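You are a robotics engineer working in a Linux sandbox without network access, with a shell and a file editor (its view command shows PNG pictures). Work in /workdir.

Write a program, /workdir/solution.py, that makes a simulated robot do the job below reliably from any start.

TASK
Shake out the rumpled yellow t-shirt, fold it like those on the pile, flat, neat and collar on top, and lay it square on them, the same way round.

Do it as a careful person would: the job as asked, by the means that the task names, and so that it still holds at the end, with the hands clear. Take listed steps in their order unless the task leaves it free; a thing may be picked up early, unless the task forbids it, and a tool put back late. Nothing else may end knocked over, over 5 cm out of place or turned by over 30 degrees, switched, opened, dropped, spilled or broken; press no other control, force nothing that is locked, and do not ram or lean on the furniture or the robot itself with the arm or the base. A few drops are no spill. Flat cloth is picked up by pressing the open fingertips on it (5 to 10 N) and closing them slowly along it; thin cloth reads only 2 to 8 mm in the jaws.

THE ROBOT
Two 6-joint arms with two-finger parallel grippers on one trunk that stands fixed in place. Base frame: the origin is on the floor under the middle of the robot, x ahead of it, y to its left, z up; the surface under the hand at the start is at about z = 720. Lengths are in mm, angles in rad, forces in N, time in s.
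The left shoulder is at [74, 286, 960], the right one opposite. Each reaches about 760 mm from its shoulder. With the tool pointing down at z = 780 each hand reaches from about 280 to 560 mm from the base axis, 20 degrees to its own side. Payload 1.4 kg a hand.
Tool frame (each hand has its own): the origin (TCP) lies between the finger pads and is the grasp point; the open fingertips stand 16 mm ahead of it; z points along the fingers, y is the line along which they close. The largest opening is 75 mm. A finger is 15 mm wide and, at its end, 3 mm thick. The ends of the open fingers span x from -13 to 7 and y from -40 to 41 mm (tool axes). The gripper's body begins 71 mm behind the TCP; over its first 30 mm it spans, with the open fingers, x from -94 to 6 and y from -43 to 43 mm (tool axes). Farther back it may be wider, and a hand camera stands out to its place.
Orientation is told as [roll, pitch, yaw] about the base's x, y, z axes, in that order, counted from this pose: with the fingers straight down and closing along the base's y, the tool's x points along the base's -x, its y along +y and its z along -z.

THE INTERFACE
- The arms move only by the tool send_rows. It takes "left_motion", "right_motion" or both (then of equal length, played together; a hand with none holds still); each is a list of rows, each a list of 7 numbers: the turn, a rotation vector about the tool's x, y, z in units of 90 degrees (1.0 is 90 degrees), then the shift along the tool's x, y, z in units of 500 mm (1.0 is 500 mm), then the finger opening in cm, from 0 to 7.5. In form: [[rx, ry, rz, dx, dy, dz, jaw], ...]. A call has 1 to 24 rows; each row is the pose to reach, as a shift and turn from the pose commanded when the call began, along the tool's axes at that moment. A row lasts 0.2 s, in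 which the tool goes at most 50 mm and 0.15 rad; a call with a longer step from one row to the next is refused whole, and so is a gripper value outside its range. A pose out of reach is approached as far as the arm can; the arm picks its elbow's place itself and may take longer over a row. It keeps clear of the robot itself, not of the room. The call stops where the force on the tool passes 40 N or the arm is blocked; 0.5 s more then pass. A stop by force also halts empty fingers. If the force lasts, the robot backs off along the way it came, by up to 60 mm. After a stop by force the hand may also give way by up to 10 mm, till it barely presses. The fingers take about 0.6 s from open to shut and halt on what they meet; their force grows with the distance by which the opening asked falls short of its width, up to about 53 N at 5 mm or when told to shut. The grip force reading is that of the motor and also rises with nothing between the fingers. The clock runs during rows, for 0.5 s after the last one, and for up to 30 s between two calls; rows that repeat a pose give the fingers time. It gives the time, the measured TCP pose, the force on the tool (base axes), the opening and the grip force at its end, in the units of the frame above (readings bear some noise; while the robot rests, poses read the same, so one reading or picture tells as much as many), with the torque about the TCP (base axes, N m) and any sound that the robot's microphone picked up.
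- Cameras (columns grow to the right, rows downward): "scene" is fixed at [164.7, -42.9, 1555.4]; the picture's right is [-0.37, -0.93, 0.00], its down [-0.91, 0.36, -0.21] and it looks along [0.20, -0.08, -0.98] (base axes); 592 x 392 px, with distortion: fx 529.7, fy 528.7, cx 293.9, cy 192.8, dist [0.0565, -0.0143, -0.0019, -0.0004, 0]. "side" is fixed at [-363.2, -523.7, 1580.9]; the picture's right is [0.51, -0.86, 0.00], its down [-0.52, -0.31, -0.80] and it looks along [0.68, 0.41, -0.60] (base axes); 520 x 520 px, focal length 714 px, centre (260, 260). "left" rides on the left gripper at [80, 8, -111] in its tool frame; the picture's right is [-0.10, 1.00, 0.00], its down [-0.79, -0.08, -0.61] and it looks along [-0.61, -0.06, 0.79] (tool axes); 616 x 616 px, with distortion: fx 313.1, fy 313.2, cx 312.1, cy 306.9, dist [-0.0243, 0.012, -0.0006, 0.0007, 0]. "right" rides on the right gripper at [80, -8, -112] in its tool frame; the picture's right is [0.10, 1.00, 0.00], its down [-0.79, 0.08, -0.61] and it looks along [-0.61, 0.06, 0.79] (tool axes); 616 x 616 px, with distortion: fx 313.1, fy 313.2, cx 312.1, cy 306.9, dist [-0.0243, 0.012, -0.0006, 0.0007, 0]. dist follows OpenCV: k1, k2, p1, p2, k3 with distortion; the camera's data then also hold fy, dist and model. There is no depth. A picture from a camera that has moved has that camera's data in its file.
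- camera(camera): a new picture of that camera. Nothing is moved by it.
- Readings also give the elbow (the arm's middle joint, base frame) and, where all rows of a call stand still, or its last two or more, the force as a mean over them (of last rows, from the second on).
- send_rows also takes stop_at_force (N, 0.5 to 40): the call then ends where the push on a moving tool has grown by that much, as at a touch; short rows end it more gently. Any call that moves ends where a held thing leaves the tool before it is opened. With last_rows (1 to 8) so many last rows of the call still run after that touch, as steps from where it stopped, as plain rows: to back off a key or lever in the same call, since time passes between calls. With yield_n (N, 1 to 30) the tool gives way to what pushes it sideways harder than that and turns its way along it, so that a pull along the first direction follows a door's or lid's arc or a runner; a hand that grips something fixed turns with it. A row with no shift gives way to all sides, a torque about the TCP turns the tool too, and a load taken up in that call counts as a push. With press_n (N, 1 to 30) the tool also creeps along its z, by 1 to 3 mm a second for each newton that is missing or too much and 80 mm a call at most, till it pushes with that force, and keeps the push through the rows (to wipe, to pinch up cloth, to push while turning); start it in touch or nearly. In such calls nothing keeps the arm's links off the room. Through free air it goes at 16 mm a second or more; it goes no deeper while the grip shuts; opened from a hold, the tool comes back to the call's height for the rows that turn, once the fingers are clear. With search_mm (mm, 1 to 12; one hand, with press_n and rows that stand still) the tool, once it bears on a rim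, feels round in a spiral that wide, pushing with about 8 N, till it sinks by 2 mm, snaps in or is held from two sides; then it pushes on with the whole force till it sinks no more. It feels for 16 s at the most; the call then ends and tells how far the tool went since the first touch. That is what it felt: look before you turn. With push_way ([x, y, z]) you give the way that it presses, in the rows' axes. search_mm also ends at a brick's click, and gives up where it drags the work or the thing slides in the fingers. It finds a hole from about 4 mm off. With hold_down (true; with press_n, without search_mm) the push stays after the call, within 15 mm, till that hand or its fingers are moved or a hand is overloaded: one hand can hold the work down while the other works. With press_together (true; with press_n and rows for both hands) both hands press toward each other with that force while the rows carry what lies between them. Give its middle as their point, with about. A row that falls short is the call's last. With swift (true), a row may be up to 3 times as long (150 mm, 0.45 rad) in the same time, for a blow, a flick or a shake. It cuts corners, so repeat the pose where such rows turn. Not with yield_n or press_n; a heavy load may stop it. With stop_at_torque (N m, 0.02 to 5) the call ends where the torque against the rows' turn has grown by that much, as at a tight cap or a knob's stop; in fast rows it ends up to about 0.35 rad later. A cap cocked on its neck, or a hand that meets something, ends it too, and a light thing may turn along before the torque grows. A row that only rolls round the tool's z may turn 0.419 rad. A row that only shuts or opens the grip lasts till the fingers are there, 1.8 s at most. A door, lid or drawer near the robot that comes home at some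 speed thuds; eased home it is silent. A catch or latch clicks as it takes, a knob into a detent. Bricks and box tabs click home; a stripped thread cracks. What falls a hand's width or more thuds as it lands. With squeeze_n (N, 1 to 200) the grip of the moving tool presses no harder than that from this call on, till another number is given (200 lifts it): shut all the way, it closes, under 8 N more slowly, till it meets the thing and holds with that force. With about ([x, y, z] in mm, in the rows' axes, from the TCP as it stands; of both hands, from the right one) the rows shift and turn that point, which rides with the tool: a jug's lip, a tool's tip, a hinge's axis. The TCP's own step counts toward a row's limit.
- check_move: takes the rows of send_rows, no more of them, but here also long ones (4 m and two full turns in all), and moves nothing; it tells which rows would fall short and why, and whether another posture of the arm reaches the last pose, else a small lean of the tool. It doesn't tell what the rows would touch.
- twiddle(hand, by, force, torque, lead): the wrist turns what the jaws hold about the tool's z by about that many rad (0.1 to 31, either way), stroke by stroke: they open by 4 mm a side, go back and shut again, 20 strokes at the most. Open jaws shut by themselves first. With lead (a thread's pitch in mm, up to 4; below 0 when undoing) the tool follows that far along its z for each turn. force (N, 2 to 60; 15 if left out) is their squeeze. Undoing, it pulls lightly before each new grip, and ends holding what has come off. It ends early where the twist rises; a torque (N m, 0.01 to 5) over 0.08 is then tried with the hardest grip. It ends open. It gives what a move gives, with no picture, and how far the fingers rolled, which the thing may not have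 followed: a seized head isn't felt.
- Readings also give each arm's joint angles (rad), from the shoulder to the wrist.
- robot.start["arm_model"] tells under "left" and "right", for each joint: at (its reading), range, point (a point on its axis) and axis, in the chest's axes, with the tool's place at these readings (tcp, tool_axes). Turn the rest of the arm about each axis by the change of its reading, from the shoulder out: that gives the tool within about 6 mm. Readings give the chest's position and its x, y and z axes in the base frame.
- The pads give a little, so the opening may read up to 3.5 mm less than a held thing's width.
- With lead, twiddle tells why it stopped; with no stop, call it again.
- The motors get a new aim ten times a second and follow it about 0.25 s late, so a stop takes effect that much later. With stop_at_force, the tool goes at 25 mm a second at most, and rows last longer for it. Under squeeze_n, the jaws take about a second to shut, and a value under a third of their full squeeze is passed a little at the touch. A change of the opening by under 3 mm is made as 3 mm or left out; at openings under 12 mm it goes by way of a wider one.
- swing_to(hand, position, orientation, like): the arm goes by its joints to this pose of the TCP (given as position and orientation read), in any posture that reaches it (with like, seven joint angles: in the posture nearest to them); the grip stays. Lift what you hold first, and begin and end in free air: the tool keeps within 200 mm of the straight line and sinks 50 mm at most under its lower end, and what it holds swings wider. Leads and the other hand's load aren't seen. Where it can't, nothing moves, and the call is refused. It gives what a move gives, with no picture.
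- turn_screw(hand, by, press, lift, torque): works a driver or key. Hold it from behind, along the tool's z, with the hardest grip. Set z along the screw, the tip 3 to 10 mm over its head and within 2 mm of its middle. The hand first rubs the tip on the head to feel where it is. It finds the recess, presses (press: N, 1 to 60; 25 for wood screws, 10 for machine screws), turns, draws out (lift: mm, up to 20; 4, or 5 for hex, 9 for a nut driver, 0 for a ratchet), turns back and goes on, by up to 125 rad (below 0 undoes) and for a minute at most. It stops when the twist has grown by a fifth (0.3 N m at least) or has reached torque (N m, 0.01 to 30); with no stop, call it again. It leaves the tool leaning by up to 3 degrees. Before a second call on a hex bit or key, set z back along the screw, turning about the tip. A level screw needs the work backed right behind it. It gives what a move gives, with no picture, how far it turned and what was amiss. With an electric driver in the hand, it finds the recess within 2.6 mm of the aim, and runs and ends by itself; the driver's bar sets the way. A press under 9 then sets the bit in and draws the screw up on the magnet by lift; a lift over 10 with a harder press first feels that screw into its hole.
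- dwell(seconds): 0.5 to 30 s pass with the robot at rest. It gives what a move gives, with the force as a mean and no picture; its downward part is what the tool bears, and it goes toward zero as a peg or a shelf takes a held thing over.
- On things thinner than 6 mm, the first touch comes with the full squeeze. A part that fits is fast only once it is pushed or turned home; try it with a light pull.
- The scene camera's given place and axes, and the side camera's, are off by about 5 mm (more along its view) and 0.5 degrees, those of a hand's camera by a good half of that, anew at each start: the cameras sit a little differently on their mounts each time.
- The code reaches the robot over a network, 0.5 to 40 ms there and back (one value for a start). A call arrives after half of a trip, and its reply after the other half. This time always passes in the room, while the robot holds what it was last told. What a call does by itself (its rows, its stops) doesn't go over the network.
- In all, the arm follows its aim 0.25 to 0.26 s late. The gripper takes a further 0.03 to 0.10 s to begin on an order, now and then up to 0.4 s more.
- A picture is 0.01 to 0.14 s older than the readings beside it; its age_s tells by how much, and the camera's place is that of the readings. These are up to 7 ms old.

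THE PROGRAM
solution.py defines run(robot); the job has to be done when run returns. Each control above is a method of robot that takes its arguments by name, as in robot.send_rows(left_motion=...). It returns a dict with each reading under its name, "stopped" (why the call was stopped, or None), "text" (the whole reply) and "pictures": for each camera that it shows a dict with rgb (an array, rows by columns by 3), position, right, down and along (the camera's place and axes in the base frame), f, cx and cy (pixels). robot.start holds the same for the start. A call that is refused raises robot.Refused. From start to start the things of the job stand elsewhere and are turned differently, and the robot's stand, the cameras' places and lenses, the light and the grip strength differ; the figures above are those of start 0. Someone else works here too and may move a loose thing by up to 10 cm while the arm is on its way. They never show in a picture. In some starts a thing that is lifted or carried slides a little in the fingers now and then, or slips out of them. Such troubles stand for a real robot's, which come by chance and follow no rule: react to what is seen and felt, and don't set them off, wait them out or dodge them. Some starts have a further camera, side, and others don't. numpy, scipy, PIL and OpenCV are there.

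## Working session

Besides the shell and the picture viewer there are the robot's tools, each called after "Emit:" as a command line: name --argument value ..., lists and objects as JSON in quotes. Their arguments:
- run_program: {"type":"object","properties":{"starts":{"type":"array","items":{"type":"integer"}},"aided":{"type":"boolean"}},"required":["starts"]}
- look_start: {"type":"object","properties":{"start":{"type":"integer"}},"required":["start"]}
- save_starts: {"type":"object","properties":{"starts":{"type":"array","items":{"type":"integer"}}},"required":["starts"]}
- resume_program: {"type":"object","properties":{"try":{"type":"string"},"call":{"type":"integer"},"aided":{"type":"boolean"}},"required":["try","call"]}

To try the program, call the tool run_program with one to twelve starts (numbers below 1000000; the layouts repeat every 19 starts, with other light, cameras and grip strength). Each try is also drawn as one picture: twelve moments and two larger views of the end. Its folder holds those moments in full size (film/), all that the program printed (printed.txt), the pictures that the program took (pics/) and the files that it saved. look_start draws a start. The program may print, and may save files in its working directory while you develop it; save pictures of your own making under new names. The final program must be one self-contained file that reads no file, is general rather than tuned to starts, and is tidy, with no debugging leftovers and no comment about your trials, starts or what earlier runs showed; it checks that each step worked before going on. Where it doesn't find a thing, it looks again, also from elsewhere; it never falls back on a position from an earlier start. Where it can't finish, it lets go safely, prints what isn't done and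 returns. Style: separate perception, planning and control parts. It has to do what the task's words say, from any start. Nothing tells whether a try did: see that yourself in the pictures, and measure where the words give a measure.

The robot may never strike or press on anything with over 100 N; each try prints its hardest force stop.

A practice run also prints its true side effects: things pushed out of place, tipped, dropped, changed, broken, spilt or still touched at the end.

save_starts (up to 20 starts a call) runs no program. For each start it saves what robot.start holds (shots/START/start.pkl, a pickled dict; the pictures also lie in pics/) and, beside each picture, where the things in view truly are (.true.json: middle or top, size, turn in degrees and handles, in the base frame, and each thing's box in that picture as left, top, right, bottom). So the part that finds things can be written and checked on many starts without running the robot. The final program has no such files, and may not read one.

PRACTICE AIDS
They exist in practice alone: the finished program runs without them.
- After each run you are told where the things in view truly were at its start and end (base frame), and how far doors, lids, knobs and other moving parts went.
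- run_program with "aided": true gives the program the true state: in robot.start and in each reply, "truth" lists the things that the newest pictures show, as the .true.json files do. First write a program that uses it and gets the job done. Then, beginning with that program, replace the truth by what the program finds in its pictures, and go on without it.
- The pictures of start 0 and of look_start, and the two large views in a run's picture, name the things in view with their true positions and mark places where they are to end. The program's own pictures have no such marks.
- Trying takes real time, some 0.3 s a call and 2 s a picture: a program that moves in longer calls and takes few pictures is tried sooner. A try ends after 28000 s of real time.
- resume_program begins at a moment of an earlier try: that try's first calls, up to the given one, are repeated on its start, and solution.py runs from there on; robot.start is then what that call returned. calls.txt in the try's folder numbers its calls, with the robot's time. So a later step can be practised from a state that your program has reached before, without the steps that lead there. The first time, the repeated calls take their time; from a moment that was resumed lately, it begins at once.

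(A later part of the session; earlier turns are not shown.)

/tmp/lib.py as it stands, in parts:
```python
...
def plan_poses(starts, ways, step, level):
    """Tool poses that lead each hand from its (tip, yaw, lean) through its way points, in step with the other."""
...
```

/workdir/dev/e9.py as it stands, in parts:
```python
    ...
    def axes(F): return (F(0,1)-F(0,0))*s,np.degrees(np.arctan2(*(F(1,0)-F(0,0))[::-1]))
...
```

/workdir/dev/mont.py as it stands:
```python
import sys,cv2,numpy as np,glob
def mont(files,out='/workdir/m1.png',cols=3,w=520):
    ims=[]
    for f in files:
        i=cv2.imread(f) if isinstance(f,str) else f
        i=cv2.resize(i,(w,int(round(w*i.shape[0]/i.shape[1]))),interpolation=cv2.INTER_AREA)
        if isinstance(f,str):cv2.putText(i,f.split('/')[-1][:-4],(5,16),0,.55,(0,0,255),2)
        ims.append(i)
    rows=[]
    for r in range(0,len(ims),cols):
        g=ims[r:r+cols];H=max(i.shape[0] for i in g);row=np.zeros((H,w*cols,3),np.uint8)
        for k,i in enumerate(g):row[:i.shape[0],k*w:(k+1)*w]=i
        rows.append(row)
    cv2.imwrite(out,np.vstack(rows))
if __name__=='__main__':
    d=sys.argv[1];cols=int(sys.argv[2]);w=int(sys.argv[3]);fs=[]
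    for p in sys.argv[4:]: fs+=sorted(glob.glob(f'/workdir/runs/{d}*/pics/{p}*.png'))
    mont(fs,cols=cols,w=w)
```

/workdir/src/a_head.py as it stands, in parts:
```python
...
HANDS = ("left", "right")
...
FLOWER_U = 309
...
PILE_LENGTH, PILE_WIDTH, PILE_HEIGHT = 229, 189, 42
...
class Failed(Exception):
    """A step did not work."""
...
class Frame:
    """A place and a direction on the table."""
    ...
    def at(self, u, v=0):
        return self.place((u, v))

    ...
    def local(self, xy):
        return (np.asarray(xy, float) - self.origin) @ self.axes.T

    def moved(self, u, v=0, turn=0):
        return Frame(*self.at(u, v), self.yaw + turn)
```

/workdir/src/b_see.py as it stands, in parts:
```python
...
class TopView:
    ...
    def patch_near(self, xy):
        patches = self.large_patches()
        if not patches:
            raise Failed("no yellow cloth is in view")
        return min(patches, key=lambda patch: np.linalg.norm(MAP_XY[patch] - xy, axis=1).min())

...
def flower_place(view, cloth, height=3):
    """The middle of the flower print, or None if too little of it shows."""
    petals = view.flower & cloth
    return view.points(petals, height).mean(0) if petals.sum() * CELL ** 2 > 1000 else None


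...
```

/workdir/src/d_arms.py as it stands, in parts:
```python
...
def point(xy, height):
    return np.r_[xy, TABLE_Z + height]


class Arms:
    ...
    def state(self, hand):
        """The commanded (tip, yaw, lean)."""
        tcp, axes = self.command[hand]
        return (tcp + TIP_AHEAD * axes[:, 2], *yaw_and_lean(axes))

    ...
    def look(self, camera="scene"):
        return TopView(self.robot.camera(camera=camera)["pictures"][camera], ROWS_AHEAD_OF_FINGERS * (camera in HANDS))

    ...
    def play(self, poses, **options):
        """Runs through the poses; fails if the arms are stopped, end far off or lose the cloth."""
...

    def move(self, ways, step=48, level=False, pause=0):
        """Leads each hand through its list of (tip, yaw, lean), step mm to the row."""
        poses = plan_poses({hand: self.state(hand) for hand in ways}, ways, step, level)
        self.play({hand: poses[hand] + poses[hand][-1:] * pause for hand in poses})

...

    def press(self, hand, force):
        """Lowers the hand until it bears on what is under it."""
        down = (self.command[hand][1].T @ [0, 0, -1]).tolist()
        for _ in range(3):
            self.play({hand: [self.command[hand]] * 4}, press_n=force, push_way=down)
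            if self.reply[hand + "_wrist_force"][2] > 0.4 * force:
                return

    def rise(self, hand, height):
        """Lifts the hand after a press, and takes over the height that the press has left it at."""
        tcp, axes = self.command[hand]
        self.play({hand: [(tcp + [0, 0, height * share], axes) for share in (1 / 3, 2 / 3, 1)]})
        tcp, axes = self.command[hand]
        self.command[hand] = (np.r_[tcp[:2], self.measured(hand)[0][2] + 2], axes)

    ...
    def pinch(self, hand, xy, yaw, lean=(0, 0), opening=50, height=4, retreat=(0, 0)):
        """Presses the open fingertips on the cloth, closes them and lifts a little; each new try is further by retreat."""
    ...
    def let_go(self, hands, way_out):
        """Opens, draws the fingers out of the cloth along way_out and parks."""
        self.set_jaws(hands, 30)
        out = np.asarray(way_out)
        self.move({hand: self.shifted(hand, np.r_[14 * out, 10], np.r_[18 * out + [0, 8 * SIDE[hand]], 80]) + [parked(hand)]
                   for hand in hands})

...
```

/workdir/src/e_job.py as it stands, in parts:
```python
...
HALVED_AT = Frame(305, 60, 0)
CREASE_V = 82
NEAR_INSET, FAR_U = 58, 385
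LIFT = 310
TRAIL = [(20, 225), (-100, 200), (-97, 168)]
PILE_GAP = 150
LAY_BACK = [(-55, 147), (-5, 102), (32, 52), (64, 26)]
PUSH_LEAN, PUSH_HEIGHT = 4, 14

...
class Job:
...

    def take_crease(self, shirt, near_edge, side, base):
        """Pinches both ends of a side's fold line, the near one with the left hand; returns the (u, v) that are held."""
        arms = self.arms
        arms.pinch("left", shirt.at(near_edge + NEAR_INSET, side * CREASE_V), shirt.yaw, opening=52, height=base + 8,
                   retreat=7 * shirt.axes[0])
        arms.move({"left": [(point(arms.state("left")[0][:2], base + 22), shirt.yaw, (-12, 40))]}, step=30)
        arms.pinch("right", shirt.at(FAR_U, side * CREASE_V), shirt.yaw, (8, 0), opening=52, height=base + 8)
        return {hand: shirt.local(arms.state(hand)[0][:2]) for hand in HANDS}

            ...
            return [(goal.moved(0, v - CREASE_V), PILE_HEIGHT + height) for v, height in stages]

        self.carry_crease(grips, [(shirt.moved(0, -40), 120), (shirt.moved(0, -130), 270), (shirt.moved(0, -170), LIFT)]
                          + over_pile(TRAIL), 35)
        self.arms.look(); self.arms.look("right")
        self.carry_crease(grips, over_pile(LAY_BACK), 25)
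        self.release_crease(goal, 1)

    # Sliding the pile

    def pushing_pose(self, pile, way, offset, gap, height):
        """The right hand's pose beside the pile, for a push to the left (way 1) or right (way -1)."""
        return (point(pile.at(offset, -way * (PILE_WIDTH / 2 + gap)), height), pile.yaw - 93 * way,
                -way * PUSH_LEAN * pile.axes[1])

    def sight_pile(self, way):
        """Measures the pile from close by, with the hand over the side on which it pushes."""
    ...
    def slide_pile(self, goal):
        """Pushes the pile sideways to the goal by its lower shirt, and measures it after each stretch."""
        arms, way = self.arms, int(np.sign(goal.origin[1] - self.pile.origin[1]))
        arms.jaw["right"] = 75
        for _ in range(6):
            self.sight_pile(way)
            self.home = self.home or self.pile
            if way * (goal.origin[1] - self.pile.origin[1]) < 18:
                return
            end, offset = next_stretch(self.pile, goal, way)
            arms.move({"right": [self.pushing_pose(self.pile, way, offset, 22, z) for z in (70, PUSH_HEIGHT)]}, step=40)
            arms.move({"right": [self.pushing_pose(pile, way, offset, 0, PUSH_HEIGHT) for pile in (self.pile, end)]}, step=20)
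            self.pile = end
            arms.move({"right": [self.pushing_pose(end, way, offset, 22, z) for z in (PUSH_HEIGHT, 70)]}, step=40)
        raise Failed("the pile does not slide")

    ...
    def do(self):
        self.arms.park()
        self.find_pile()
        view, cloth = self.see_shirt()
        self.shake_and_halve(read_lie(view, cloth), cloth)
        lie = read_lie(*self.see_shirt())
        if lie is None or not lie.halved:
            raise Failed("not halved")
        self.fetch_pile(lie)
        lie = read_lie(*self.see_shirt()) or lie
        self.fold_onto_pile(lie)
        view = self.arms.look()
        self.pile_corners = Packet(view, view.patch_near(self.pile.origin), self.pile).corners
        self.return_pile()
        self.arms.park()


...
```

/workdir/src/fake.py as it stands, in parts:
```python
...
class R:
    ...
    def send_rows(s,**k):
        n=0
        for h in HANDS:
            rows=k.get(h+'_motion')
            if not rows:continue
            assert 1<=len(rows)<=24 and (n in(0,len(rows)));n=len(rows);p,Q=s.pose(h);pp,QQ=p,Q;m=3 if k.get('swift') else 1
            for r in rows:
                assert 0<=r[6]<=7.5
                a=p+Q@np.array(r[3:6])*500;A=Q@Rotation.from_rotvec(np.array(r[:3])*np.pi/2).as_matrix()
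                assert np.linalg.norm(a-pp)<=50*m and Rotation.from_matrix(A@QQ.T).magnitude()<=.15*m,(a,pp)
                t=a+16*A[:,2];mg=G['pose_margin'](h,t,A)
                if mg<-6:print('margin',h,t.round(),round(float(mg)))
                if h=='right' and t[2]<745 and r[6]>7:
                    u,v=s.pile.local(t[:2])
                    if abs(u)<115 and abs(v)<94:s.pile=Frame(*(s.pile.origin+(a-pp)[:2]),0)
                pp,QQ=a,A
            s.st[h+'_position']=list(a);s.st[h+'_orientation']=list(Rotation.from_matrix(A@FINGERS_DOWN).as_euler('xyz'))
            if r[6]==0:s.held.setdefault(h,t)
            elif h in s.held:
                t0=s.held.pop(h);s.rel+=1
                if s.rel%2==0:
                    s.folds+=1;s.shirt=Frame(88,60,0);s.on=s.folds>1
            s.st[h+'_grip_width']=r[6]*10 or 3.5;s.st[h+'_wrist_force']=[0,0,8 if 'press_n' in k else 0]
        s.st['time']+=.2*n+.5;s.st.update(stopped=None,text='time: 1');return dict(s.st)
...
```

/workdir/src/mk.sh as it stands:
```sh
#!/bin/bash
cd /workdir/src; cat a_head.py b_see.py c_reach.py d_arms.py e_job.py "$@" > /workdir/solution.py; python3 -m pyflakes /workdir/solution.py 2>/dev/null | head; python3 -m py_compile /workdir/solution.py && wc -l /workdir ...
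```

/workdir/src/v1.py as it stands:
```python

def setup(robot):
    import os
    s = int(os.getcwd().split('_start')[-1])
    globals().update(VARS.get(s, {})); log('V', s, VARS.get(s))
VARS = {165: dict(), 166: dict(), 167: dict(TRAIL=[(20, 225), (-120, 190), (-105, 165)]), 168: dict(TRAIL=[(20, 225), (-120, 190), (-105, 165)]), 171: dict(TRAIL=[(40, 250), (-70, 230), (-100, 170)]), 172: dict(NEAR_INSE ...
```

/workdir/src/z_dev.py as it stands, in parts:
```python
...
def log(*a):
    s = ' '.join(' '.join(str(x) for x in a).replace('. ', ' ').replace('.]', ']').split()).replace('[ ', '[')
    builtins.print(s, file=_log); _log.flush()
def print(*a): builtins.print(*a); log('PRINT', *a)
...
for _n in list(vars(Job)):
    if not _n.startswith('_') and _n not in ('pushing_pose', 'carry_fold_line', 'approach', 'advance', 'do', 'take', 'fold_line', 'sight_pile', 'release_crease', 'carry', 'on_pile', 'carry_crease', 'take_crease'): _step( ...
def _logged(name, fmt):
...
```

```bash
cd /workdir; cat dev/st.py; ls runs | tail -20; cat runs/020_start160/log.txt 2>/dev/null | cut -c1-230 | head -70
```

```text
import glob,re,sys
from cam import *
from mont import mont
# st.py run cols w what... ; H halved lie, R after right fold, P packet, N every see_shirt, E end
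ims=[];w=int(sys.argv[3])
for r in sorted(glob.glob('/workdir/runs/'+sys.argv[1]),key=lambda r:(r.split('_start')[0],int(r.split('start')[-1]))):
    L=open(r+'/log.txt').read().split('\n');ii=[i for i,l in enumerate(L) if l.startswith('PIC') and ' scene ' in l]
    fs=sorted(glob.glob(r+'/pics/*scene.png'));fs=fs[len(fs)-len(ii):];name=r.split('start')[-1]
    for what in sys.argv[4:]:
        got=[]
        for i,f in zip(ii,fs):
            nx=' '.join(L[i+1:i+2]);im=None
            pl=[l for l in L[:i] if 'fit_pile' in l]
            c=[float(x) for x in re.search(r'F\((.*?)\)',pl[-1])[1].split(',')] if pl else None
            if what in 'HG' and ('Lie1' in nx or 'lie None' in nx) or what=='N' and 'see_shirt' in L[i] or what=='X' and 'lie None' in nx:
                Y=(-330,350) if what!='H' else (-230,350)
                im=top(load(f),z=728,y=Y,x=(150,730) if what in 'NX' else (230,600),mm=(Y[1]-Y[0])/w,grid=False)
            if what=='P' and 'packet' in nx or what=='R' and 'on pile' in nx:
                Y=(c[1]-150,c[1]+150) if what=='P' else (c[1]-150,c[1]+320);k=w/(Y[1]-Y[0])
                im=top(load(f),z=780,y=Y,x=(int(c[0])-150,int(c[0])+150),mm=1/k,grid=False);a=np.radians(c[2])
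                P=np.array([(-114,-94),(114,-94),(114,94),(-114,94)])@np.array([[np.cos(a),np.sin(a)],[-np.sin(a),np.cos(a)]])
                cv2.polylines(im,[(np.c_[Y[1]-c[1]-P[:,1],150-P[:,0]]*k).astype(np.int32)],True,(255,255,255))
            if im is not None: cv2.putText(im,name+' '+what,(3,im.shape[0]-6),0,.5,(255,255,255),1);got.append(im)
        if what=='H':got=got[:1]
        if what=='G':got=got[1:2]
        ims+=got or ([np.zeros((20,w,3),np.uint8)] if len(sys.argv)>5 else [])
mont(ims,cols=int(sys.argv[2]),w=w)
019_start152
019_start153
019_start154
019_start155
019_start157
019_start158
019_start159
019_start161
020_start156
020_start160
020_start162
020_start163
020_start164
020_start169
021_start165
021_start166
021_start167
021_start168
021_start171
021_start172
V 160 {'PILE_GAP': 135}
> 1 find_pile real 2
PIC 3 right find_pile [[466,-85,722],728,[[238,86,722],[231,-246,722],[575,-340,723],[587,164,723]],[669,-90,722]] [[421,-488,751],-89] [[419,-485,730],-91]
= fit_pile F(490,-212,-15.6) m0.092 s0.74
= fit_pile F(406,-501,-0.7) m0.023 s0.82
> 3 see_shirt real 5
PIC 4 scene see_shirt [[466,-85,722],728,[[238,86,722],[231,-246,722],[575,-340,723],[587,164,723]],[669,-90,722]] [[421,-488,751],-89] [[419,-485,730],-91]
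= read_lie Lie0 F(231,-87,-0.9) e0 m0.000 fl[307 1]
> 4 shake_and_halve Lie0 F(231,-87,-0.9) e0 m0.000 fl[307 1] real 7
PIC 6 scene shake_and_halve [[466,-85,722],728,[[238,86,722],[231,-246,722],[575,-340,723],[587,164,723]],[669,-90,722]] [[421,-488,751],-89] [[419,-485,730],-91]
= has_moved False
[8] t=10 press |l [447 48 725] y-91 l[0 0] d[2 -2 1] F[-1 1 5] w44.8 0
[10] t=16 rose |l [448 50 733] y-91 l[0 0] d[2 0 -2] F[-0 -1 -0] w4.4 14
[13] t=22 press |r [441 -230 723] y89 l[-0 0] d[0 1 -1] F[-2 -0 6] w44.8 0
[15] t=29 rose |r [442 -231 732] y89 l[-0 0] d[1 -0 -2] F[1 1 -0] w3.0 60
[16] t=35 mv |l [640 201 989] y-90 l[-32 6] d[0 -2 -1] F[-4 1 -2] w4.1 13 |r [634 -82 986] y90 l[-36 -18] d[-6 1 -4] F[-4 -2 -3] w3.0 60
[17] t=38 mv |l [307 201 738] y-90 l[-0 -0] d[2 -2 0] F[2 -0 -0] w4.1 12 |r [305 -80 740] y90 l[-0 -0] d[-0 3 2] F[1 2 -1] w3.0 60
> 19 see_shirt real 665
PIC 20 scene see_shirt [[392,61,727],752,[[498,208,722],[440,-97,728],[406,-107,721],[440,239,721]],[511,63,722]] [[421,-488,751],-89] [[419,-485,730],-91]
= read_lie Lie1 F(73,63,-0.5) e210 m0.005 fl[309 -0]
> 20 fetch_pile Lie1 F(73,63,-0.5) e210 m0.005 fl[309 -0] real 667
> 20 slide_pile F(396,-170,0.0) real 667
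PIC 22 right slide_pile [[392,61,727],752,[[498,208,722],[440,-97,728],[406,-107,721],[440,239,721]],[511,63,722]] [[421,-488,751],-89] [[419,-485,730],-91]
= fit_pile F(413,-489,0.9) m0.022 s0.36
[24] t=50 push |r [414 -487 735] y-93 l[-0 -4] d[3 -10 1] F[1 -2 2] w74.7 0
PIC 27 right slide_pile [[392,61,727],752,[[498,208,722],[440,-97,728],[406,-107,721],[440,239,721]],[511,63,722]] [[424,-386,751],-89] [[423,-389,730],-91]
= fit_pile F(415,-387,0.0) m0.042 s0.44
[29] t=55 push |r [417 -380 735] y-93 l[-0 -4] d[3 -7 1] F[2 -4 0] w74.7 0
PIC 32 right slide_pile [[392,61,727],752,[[498,208,722],[440,-97,728],[406,-107,721],[440,239,721]],[511,63,722]] [[425,-279,751],-89] [[423,-283,730],-91]
= fit_pile F(417,-282,1.7) m0.043 s0.40
[34] t=61 push |r [417 -273 737] y-93 l[-0 -4] d[7 -8 3] F[0 -2 2] w74.7 0
PIC 37 right slide_pile [[393,67,728],759,[[498,208,722],[449,-72,734],[407,-69,726],[440,239,721]],[511,63,722]] [[425,-170,751],-96] [[426,-189,730],-98]
= fit_pile F(418,-178,-7.0) m0.043 s0.44
> 37 see_shirt real 729
PIC 39 scene see_shirt [[393,67,728],759,[[498,208,722],[449,-72,734],[407,-69,726],[440,239,721]],[511,63,722]] [[425,-170,751],-96] [[426,-189,730],-98]
= read_lie Lie1 F(72,77,-2.3) e212 m0.009 fl[310 -5]
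> 39 fold_right Lie1 F(72,77,-2.3) e212 m0.009 fl[310 -5] real 734
[42] t=71 press |l [339 -17 727] y-2 l[-0 -0] d[-0 -1 -1] F[-1 1 6] w52.2 0
[44] t=74 rose |l [337 -17 735] y-2 l[-0 -0] d[-2 -2 -2] F[1 0 -0] w5.9 35
[48] t=80 press |r [451 -19 727] y-2 l[1 0] d[-3 1 -1] F[-1 -0 5] w51.4 0
[50] t=83 rose |r [448 -19 733] y-2 l[1 0] d[-6 2 -2] F[1 2 -0] w8.9 60
[51] t=87 mv |l [352 -267 800] y-7 l[-12 40] d[5 0 12] F[-1 3 1] w4.8 60 |r [460 -279 791] y-7 l[8 -10] d[-2 2 3] F[1 0 1] w8.9 59
> 57 fold_left Lie1 F(72,77,-2.3) e212 m0.009 fl[310 -5] real 1197
PIC 58 scene fold_left [[420,-191,760],804,[[541,-86,750],[461,-290,733],[476,-241,763],[487,8,721]],[527,-232,763]] [[425,-170,751],-96] [[426,-189,730],-98]
on pile [10 -29]
[61] t=103 press |l [376 -120 775] y-7 l[-11 1] d[-0 -1 5] F[-1 1 6] w51.8 0
[63] t=110 rose |l [373 -120 782] y-7 l[-11 1] d[-3 -1 -2] F[-2 1 -0] w3.3 12
[68] t=117 press |r [488 -132 765] y-7 l[5 0] d[-2 1 -5] F[-0 0 8] w51.8 0
[70] t=124 rose |r [486 -134 772] y-7 l[5 0] d[-4 -1 -2] F[2 1 -1] w4.8 17
[71] t=126 mv |l [361 -236 913] y-7 l[-12 40] d[-0 3 1] F[-2 3 -1] w3.3 13 |r [472 -253 905] y-7 l[2 -12] d[-4 -1 -7] F[2 -0 -0] w4.8 17
PIC 72 right fold_left [[420,-254,809],926,[[519,-240,861],[471,-288,735],[475,-241,763],[463,-187,774]],[527,-267,844]] [[425,-170,751],-96] [[426,-189,730],-98]
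[73] t=129 mv |l [371 -92 795] y-7 l[-12 40] d[2 -3 5] F[1 -2 1] w3.3 12 |r [479 -104 789] y-7 l[6 -10] d[-5 -1 -1] F[4 1 -0] w4.8 17
PIC 79 scene start [[419,-190,770],798,[[524,-142,763],[470,-287,739],[475,-241,763],[458,-176,765]],[534,-174,763]] [[425,-170,751],-96] [[426,-189,730],-98]
= packet [-122 -122] [121 103] fl [-5 5] sides [[101.0, -121.0], [103.0, -121.0], [101.0, -122.0]]
> 79 return_pile real 2115
> 79 slide_pile F(413,-489,0.9) real 2115
PIC 81 right slide_pile [[419,-190,770],798,[[524,-142,763],[470,-287,739],[475,-241,763],[458,-176,765]],[534,-174,763]] [[425,-170,751],-96] [[426,-189,730],-98]
= fit_pile F(424,-172,-5.5) m0.065 s0.36
[83] t=145 push |r [410 -177 728] y94 l[-0 4] d[-2 6 -6] F[1 1 -1] w75.1 0
PIC 86 right slide_pile [[432,-302,764],795,[[523,-231,763],[503,-372,727],[496,-346,768],[466,-277,765]],[543,-268,763]] [[433,-273,751],-84] [[437,-270,730],-87]
= fit_pile F(429,-292,1.6) m0.026 s0.28
[88] t=150 push |r [428 -290 729] y94 l[-0 4] d[-1 6 -5] F[1 2 -1] w75.1 0
PIC 91 right slide_pile [[430,-416,764],794,[[522,-346,763],[501,-484,727],[493,-460,768],[465,-391,765]],[542,-383,763]] [[431,-386,751],-84] [[435,-383,730],-87]
= fit_pile F(430,-405,5.9) m0.032 s0.27
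[93] t=156 push |r [442 -390 730] y94 l[-0 4] d[-1 4 -4] F[2 1 0] w75.1 0
PIC 96 right slide_pile [[430,-518,764],794,[[522,-449,763],[501,-584,727],[493,-561,768],[464,-493,765]],[541,-485,763]] [[431,-487,751],-84] [[435,-482,730],-86]
= fit_pile F(425,-507,7.7) m0.039 s0.25
PIC 98 scene end [[430,-518,764],794,[[522,-449,763],[501,-584,727],[493,-561,768],[464,-493,765]],[541,-485,763]] [[431,-487,751],-84] [[435,-482,730],-86]
PIC 99 side end [[430,-518,764],794,[[522,-449,763],[501,-584,727],[493,-561,768],[464,-493,765]],[541,-485,763]] [[431,-487,751],-84] [[435,-482,730],-86]
```

```bash
cd /workdir/dev; python3 st.py '020_*' 6 260 R P; echo ok
```

```text
ok
```

View /workdir/m1.png

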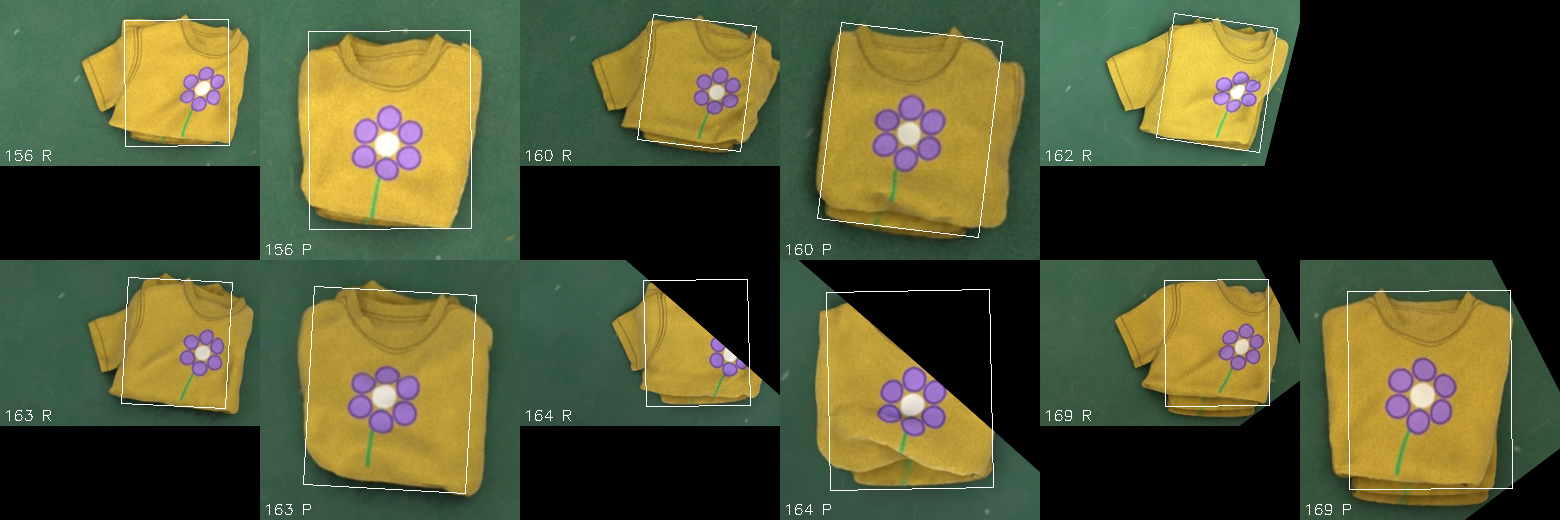

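View /workdir/runs/020_start160/film.png

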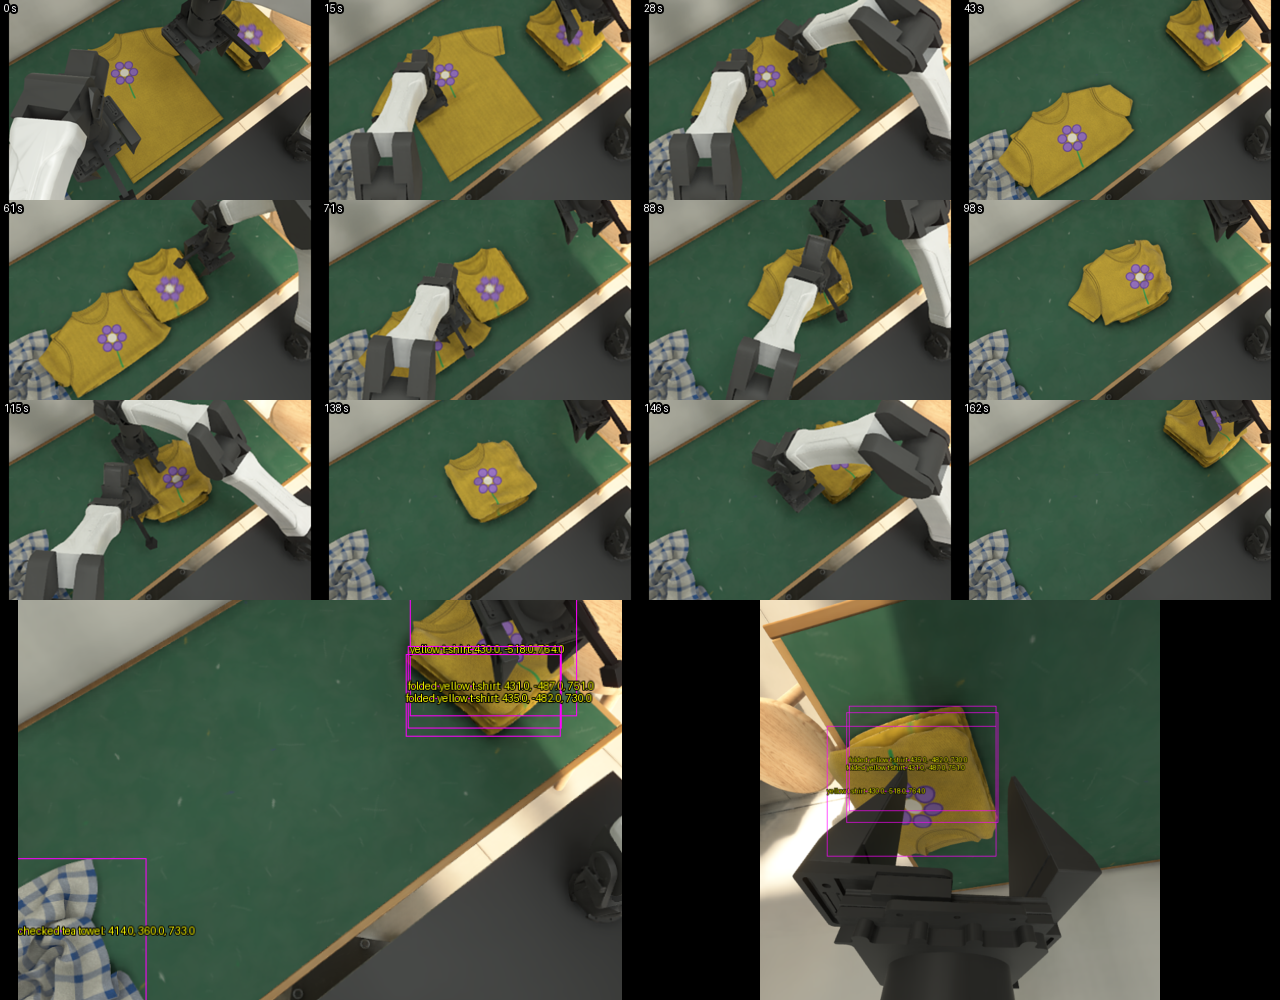

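```bash
cd /workdir/src; python3 - <<'E'
s=open('e_job.py').read()
a=s.index('    def take_crease'); b=s.index('    # Sliding the pile')
s=s[:a]+'''    def take_crease(self, shirt, near_edge, near_v, far_v, base):
        """Pinches both ends of a side's fold line, the near one with the left hand; returns the u that are held."""
        arms = self.arms
        arms.pinch("left", shirt.at(near_edge + NEAR_INSET, near_v), shirt.yaw, opening=52, height=base + 8,
                   retreat=7 * shirt.axes[0])
        arms.move({"left": [(point(arms.state("left")[0][:2], base + 22), shirt.yaw, LEANS["left"])]}, step=30)
        arms.pinch("right", shirt.at(FAR_U, far_v), shirt.yaw, (8, 0), opening=52, height=base + 8)
        return {hand: shirt.local(arms.state(hand)[0][:2])[0] for hand in HANDS}

    def carry_crease(self, held, stages, step):
        """Moves the held fold line through stages of (shirt frame, v, height)."""
        self.arms.move({hand: [(point(shirt.at(held[hand], v), height), shirt.yaw, LEANS[hand]) for shirt, v, height in stages]
                        for hand in HANDS}, step=step)

    def release_crease(self, shirt, side):
        for hand in ("right", "left"):
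            self.arms.let_go([hand], side * shirt.axes[1])

    def on_pile(self, lie):
        """The shirt's frame when it lies square on the pile."""
        return self.pile.moved(-(lie.near_edge + 446) / 2)

    def over_pile(self, lie, stages):
        return [(self.on_pile(lie), v, PILE_HEIGHT + height) for v, height in stages]

    def fold_onto_pile(self, lie):
        """Lifts the shirt by its right fold line, lays the left side on the pile and the rest back over it."""
        held = self.take_crease(lie.frame, lie.near_edge, *Z_PINCH, 0)
        self.carry_crease(held, [(lie.frame, -75, 120), (lie.frame, -110, 260)] + self.over_pile(lie, Z_UP), 35)
        self.arms.look("right")
        self.carry_crease(held, self.over_pile(lie, Z_DOWN), 25)
        self.arms.look("right")
        self.carry_crease(held, self.over_pile(lie, Z_BACK), 25)
        self.release_crease(self.pile, -1)

    def fold_right(self, lie):
        """Lifts the right fold line and draws the shirt onto the pile, which turns the right side under."""
        held = self.take_crease(lie.frame, lie.near_edge, *R_PINCH, 0)
        self.carry_crease(held, [(lie.frame, -70, 70), (lie.frame, -70, 135)] + self.over_pile(lie, R_WAY), 30)
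        self.release_crease(self.pile, -1)

    def fold_left(self, lie):
        """Lifts the left fold line over the pile and lays it back, which turns the left side under."""
        view = self.arms.look()
        flower = flower_place(view, view.patch_near(self.pile.origin), PILE_HEIGHT + 12)
        if flower is None:
            raise Failed("the shirt does not lie on the pile")
        shirt = Frame(*flower, self.pile.yaw).moved(-FLOWER_U)
        print("on pile", self.pile.local(flower).round())
        held = self.take_crease(shirt, lie.near_edge, *L_PINCH, PILE_HEIGHT + 4)
        self.carry_crease(held, [(shirt, v, PILE_HEIGHT + height) for v, height in L_UP], 30)
        self.carry_crease(held, self.over_pile(lie, L_BACK), 25)
        self.release_crease(self.pile, 1)

'''+s[b:]
s=s.replace('''CREASE_V = 82
''','''LEANS = {"left": (-12, 42), "right": (8, -4)}
ZFOLD = False
Z_PINCH = (-84, -80)
Z_UP = [(0, 300), (-70, 305)]
Z_DOWN = [(-20, 262), (105, 168)]
Z_BACK = [(60, 145), (10, 100), (-30, 55), (-58, 26)]
R_PINCH = (-92, -84)
R_WAY = [(70, 95), (-5, 63), (-52, 34), (-72, 26)]
L_PINCH = (72, 70)
L_UP = [(20, 80), (-45, 148)]
L_BACK = [(-5, 100), (35, 52), (62, 28)]
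''')
import re
s=re.sub(r'LIFT = 310\nTRAIL.*\n','',s); s=re.sub(r'LAY_BACK = .*\n','',s)
s=s.replace('''        self.fold_onto_pile(lie)
''','''        if ZFOLD:
            self.fold_onto_pile(lie)
        else:
            self.fold_right(lie)
            self.fold_left(lie)
''')
s=s.replace('''            arms.move({"right": [self.pushing_pose(pile, way, offset, 0, PUSH_HEIGHT) for pile in (self.pile, end)]}, step=20)
            self.pile = end
            arms.move({"right": [self.pushing_pose(end, way, offset, 22, z) for z in (PUSH_HEIGHT, 70)]}, step=40)
''','''            arms.press("right", 2)
            arms.move({"right": [self.pushing_pose(pile, way, offset, 0, PUSH_HEIGHT) for pile in (self.pile, end)]}, step=20,
                      press_n=2, push_way=arms.downward("right"))
            self.pile = end
            arms.move({"right": [self.pushing_pose(end, way, offset, 15, PUSH_HEIGHT + 12)]})
            arms.rise("right", 45)
''').replace('PUSH_LEAN, PUSH_HEIGHT = 4, 14','PUSH_LEAN, PUSH_HEIGHT = 6, 12')
open('e_job.py','w').write(s)
d=open('d_arms.py').read()
d=d.replace('def move(self, ways, step=48, level=False, pause=0):','def move(self, ways, step=48, level=False, **options):').replace('''        poses = plan_poses({hand: self.state(hand) for hand in ways}, ways, step, level)
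        self.play({hand: poses[hand] + poses[hand][-1:] * pause for hand in poses})''','''        self.play(plan_poses({hand: self.state(hand) for hand in ways}, ways, step, level), **options)''')
d=d.replace('''    def press(self, hand, force):
        """Lowers the hand until it bears on what is under it."""
        down = (self.command[hand][1].T @ [0, 0, -1]).tolist()
        for _ in range(3):
            self.play({hand: [self.command[hand]] * 4}, press_n=force, push_way=down)''','''    def downward(self, hand):
        return (self.command[hand][1].T @ [0, 0, -1]).tolist()

    def press(self, hand, force):
        """Lowers the hand until it bears on what is under it."""
        for _ in range(3):
            self.play({hand: [self.command[hand]] * 4}, press_n=force, push_way=self.downward(hand))''')
open('d_arms.py','w').write(d)
z=open('z_dev.py').read()
z=z.replace("'take_crease'):","'take_crease', 'over_pile'):")
open('z_dev.py','w').write(z)
open('v1.py','w').write('''
def setup(robot):
    import os
    s = int(os.getcwd().split('_start')[-1])
    globals().update(VARS.get(s, {})); log('V', s, VARS.get(s))
VARS = {s: dict(ZFOLD=True) for s in (1, 174, 176, 178, 180, 182, 184)}
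''')
E
./mk.sh z_dev.py v1.py; sed -i "s/s.on=s.folds>1/s.on=s.folds>1;s.st['f']=s.folds/" fake.py; python3 fake.py "((190,-64,-2),(371,-488,0))" | tail; cat /tmp/fk_start1/log.txt | grep mv | cut -c1-170
```

```text
804 /workdir/solution.py
F(355,-495,0.0) 115.80000000000001
[16] t=23 mv |l [640 203 988] y-90 l[-32 6] d[-0 -0 -2] F[0 0 0] w3.5 0 |r [640 -83 988] y90 l[-36 -18] d[0 -0 -2] F[0 0 0] w3.5 0
[17] t=26 mv |l [305 203 736] y-90 l[-0 -0] d[0 -0 -2] F[0 0 0] w3.5 0 |r [305 -83 736] y90 l[-0 -0] d[0 0 -2] F[0 0 0] w3.5 0
[57] t=75 mv |l [349 -255 1065] y1 l[-16 50] d[0 0 -2] F[0 0 0] w3.5 0 |r [470 -253 1065] y1 l[-22 -4] d[-0 0 -2] F[0 0 0] w3.5 0
[59] t=78 mv |l [347 -80 928] y1 l[-12 42] d[0 0 -2] F[0 0 0] w3.5 0 |r [467 -78 928] y1 l[-4 -8] d[-0 0 -2] F[0 0 0] w3.5 0
[61] t=81 mv |l [349 -243 786] y1 l[-12 42] d[0 0 -2] F[0 0 0] w3.5 0 |r [470 -241 786] y1 l[8 -4] d[-0 0 -2] F[0 0 0] w3.5 0
```

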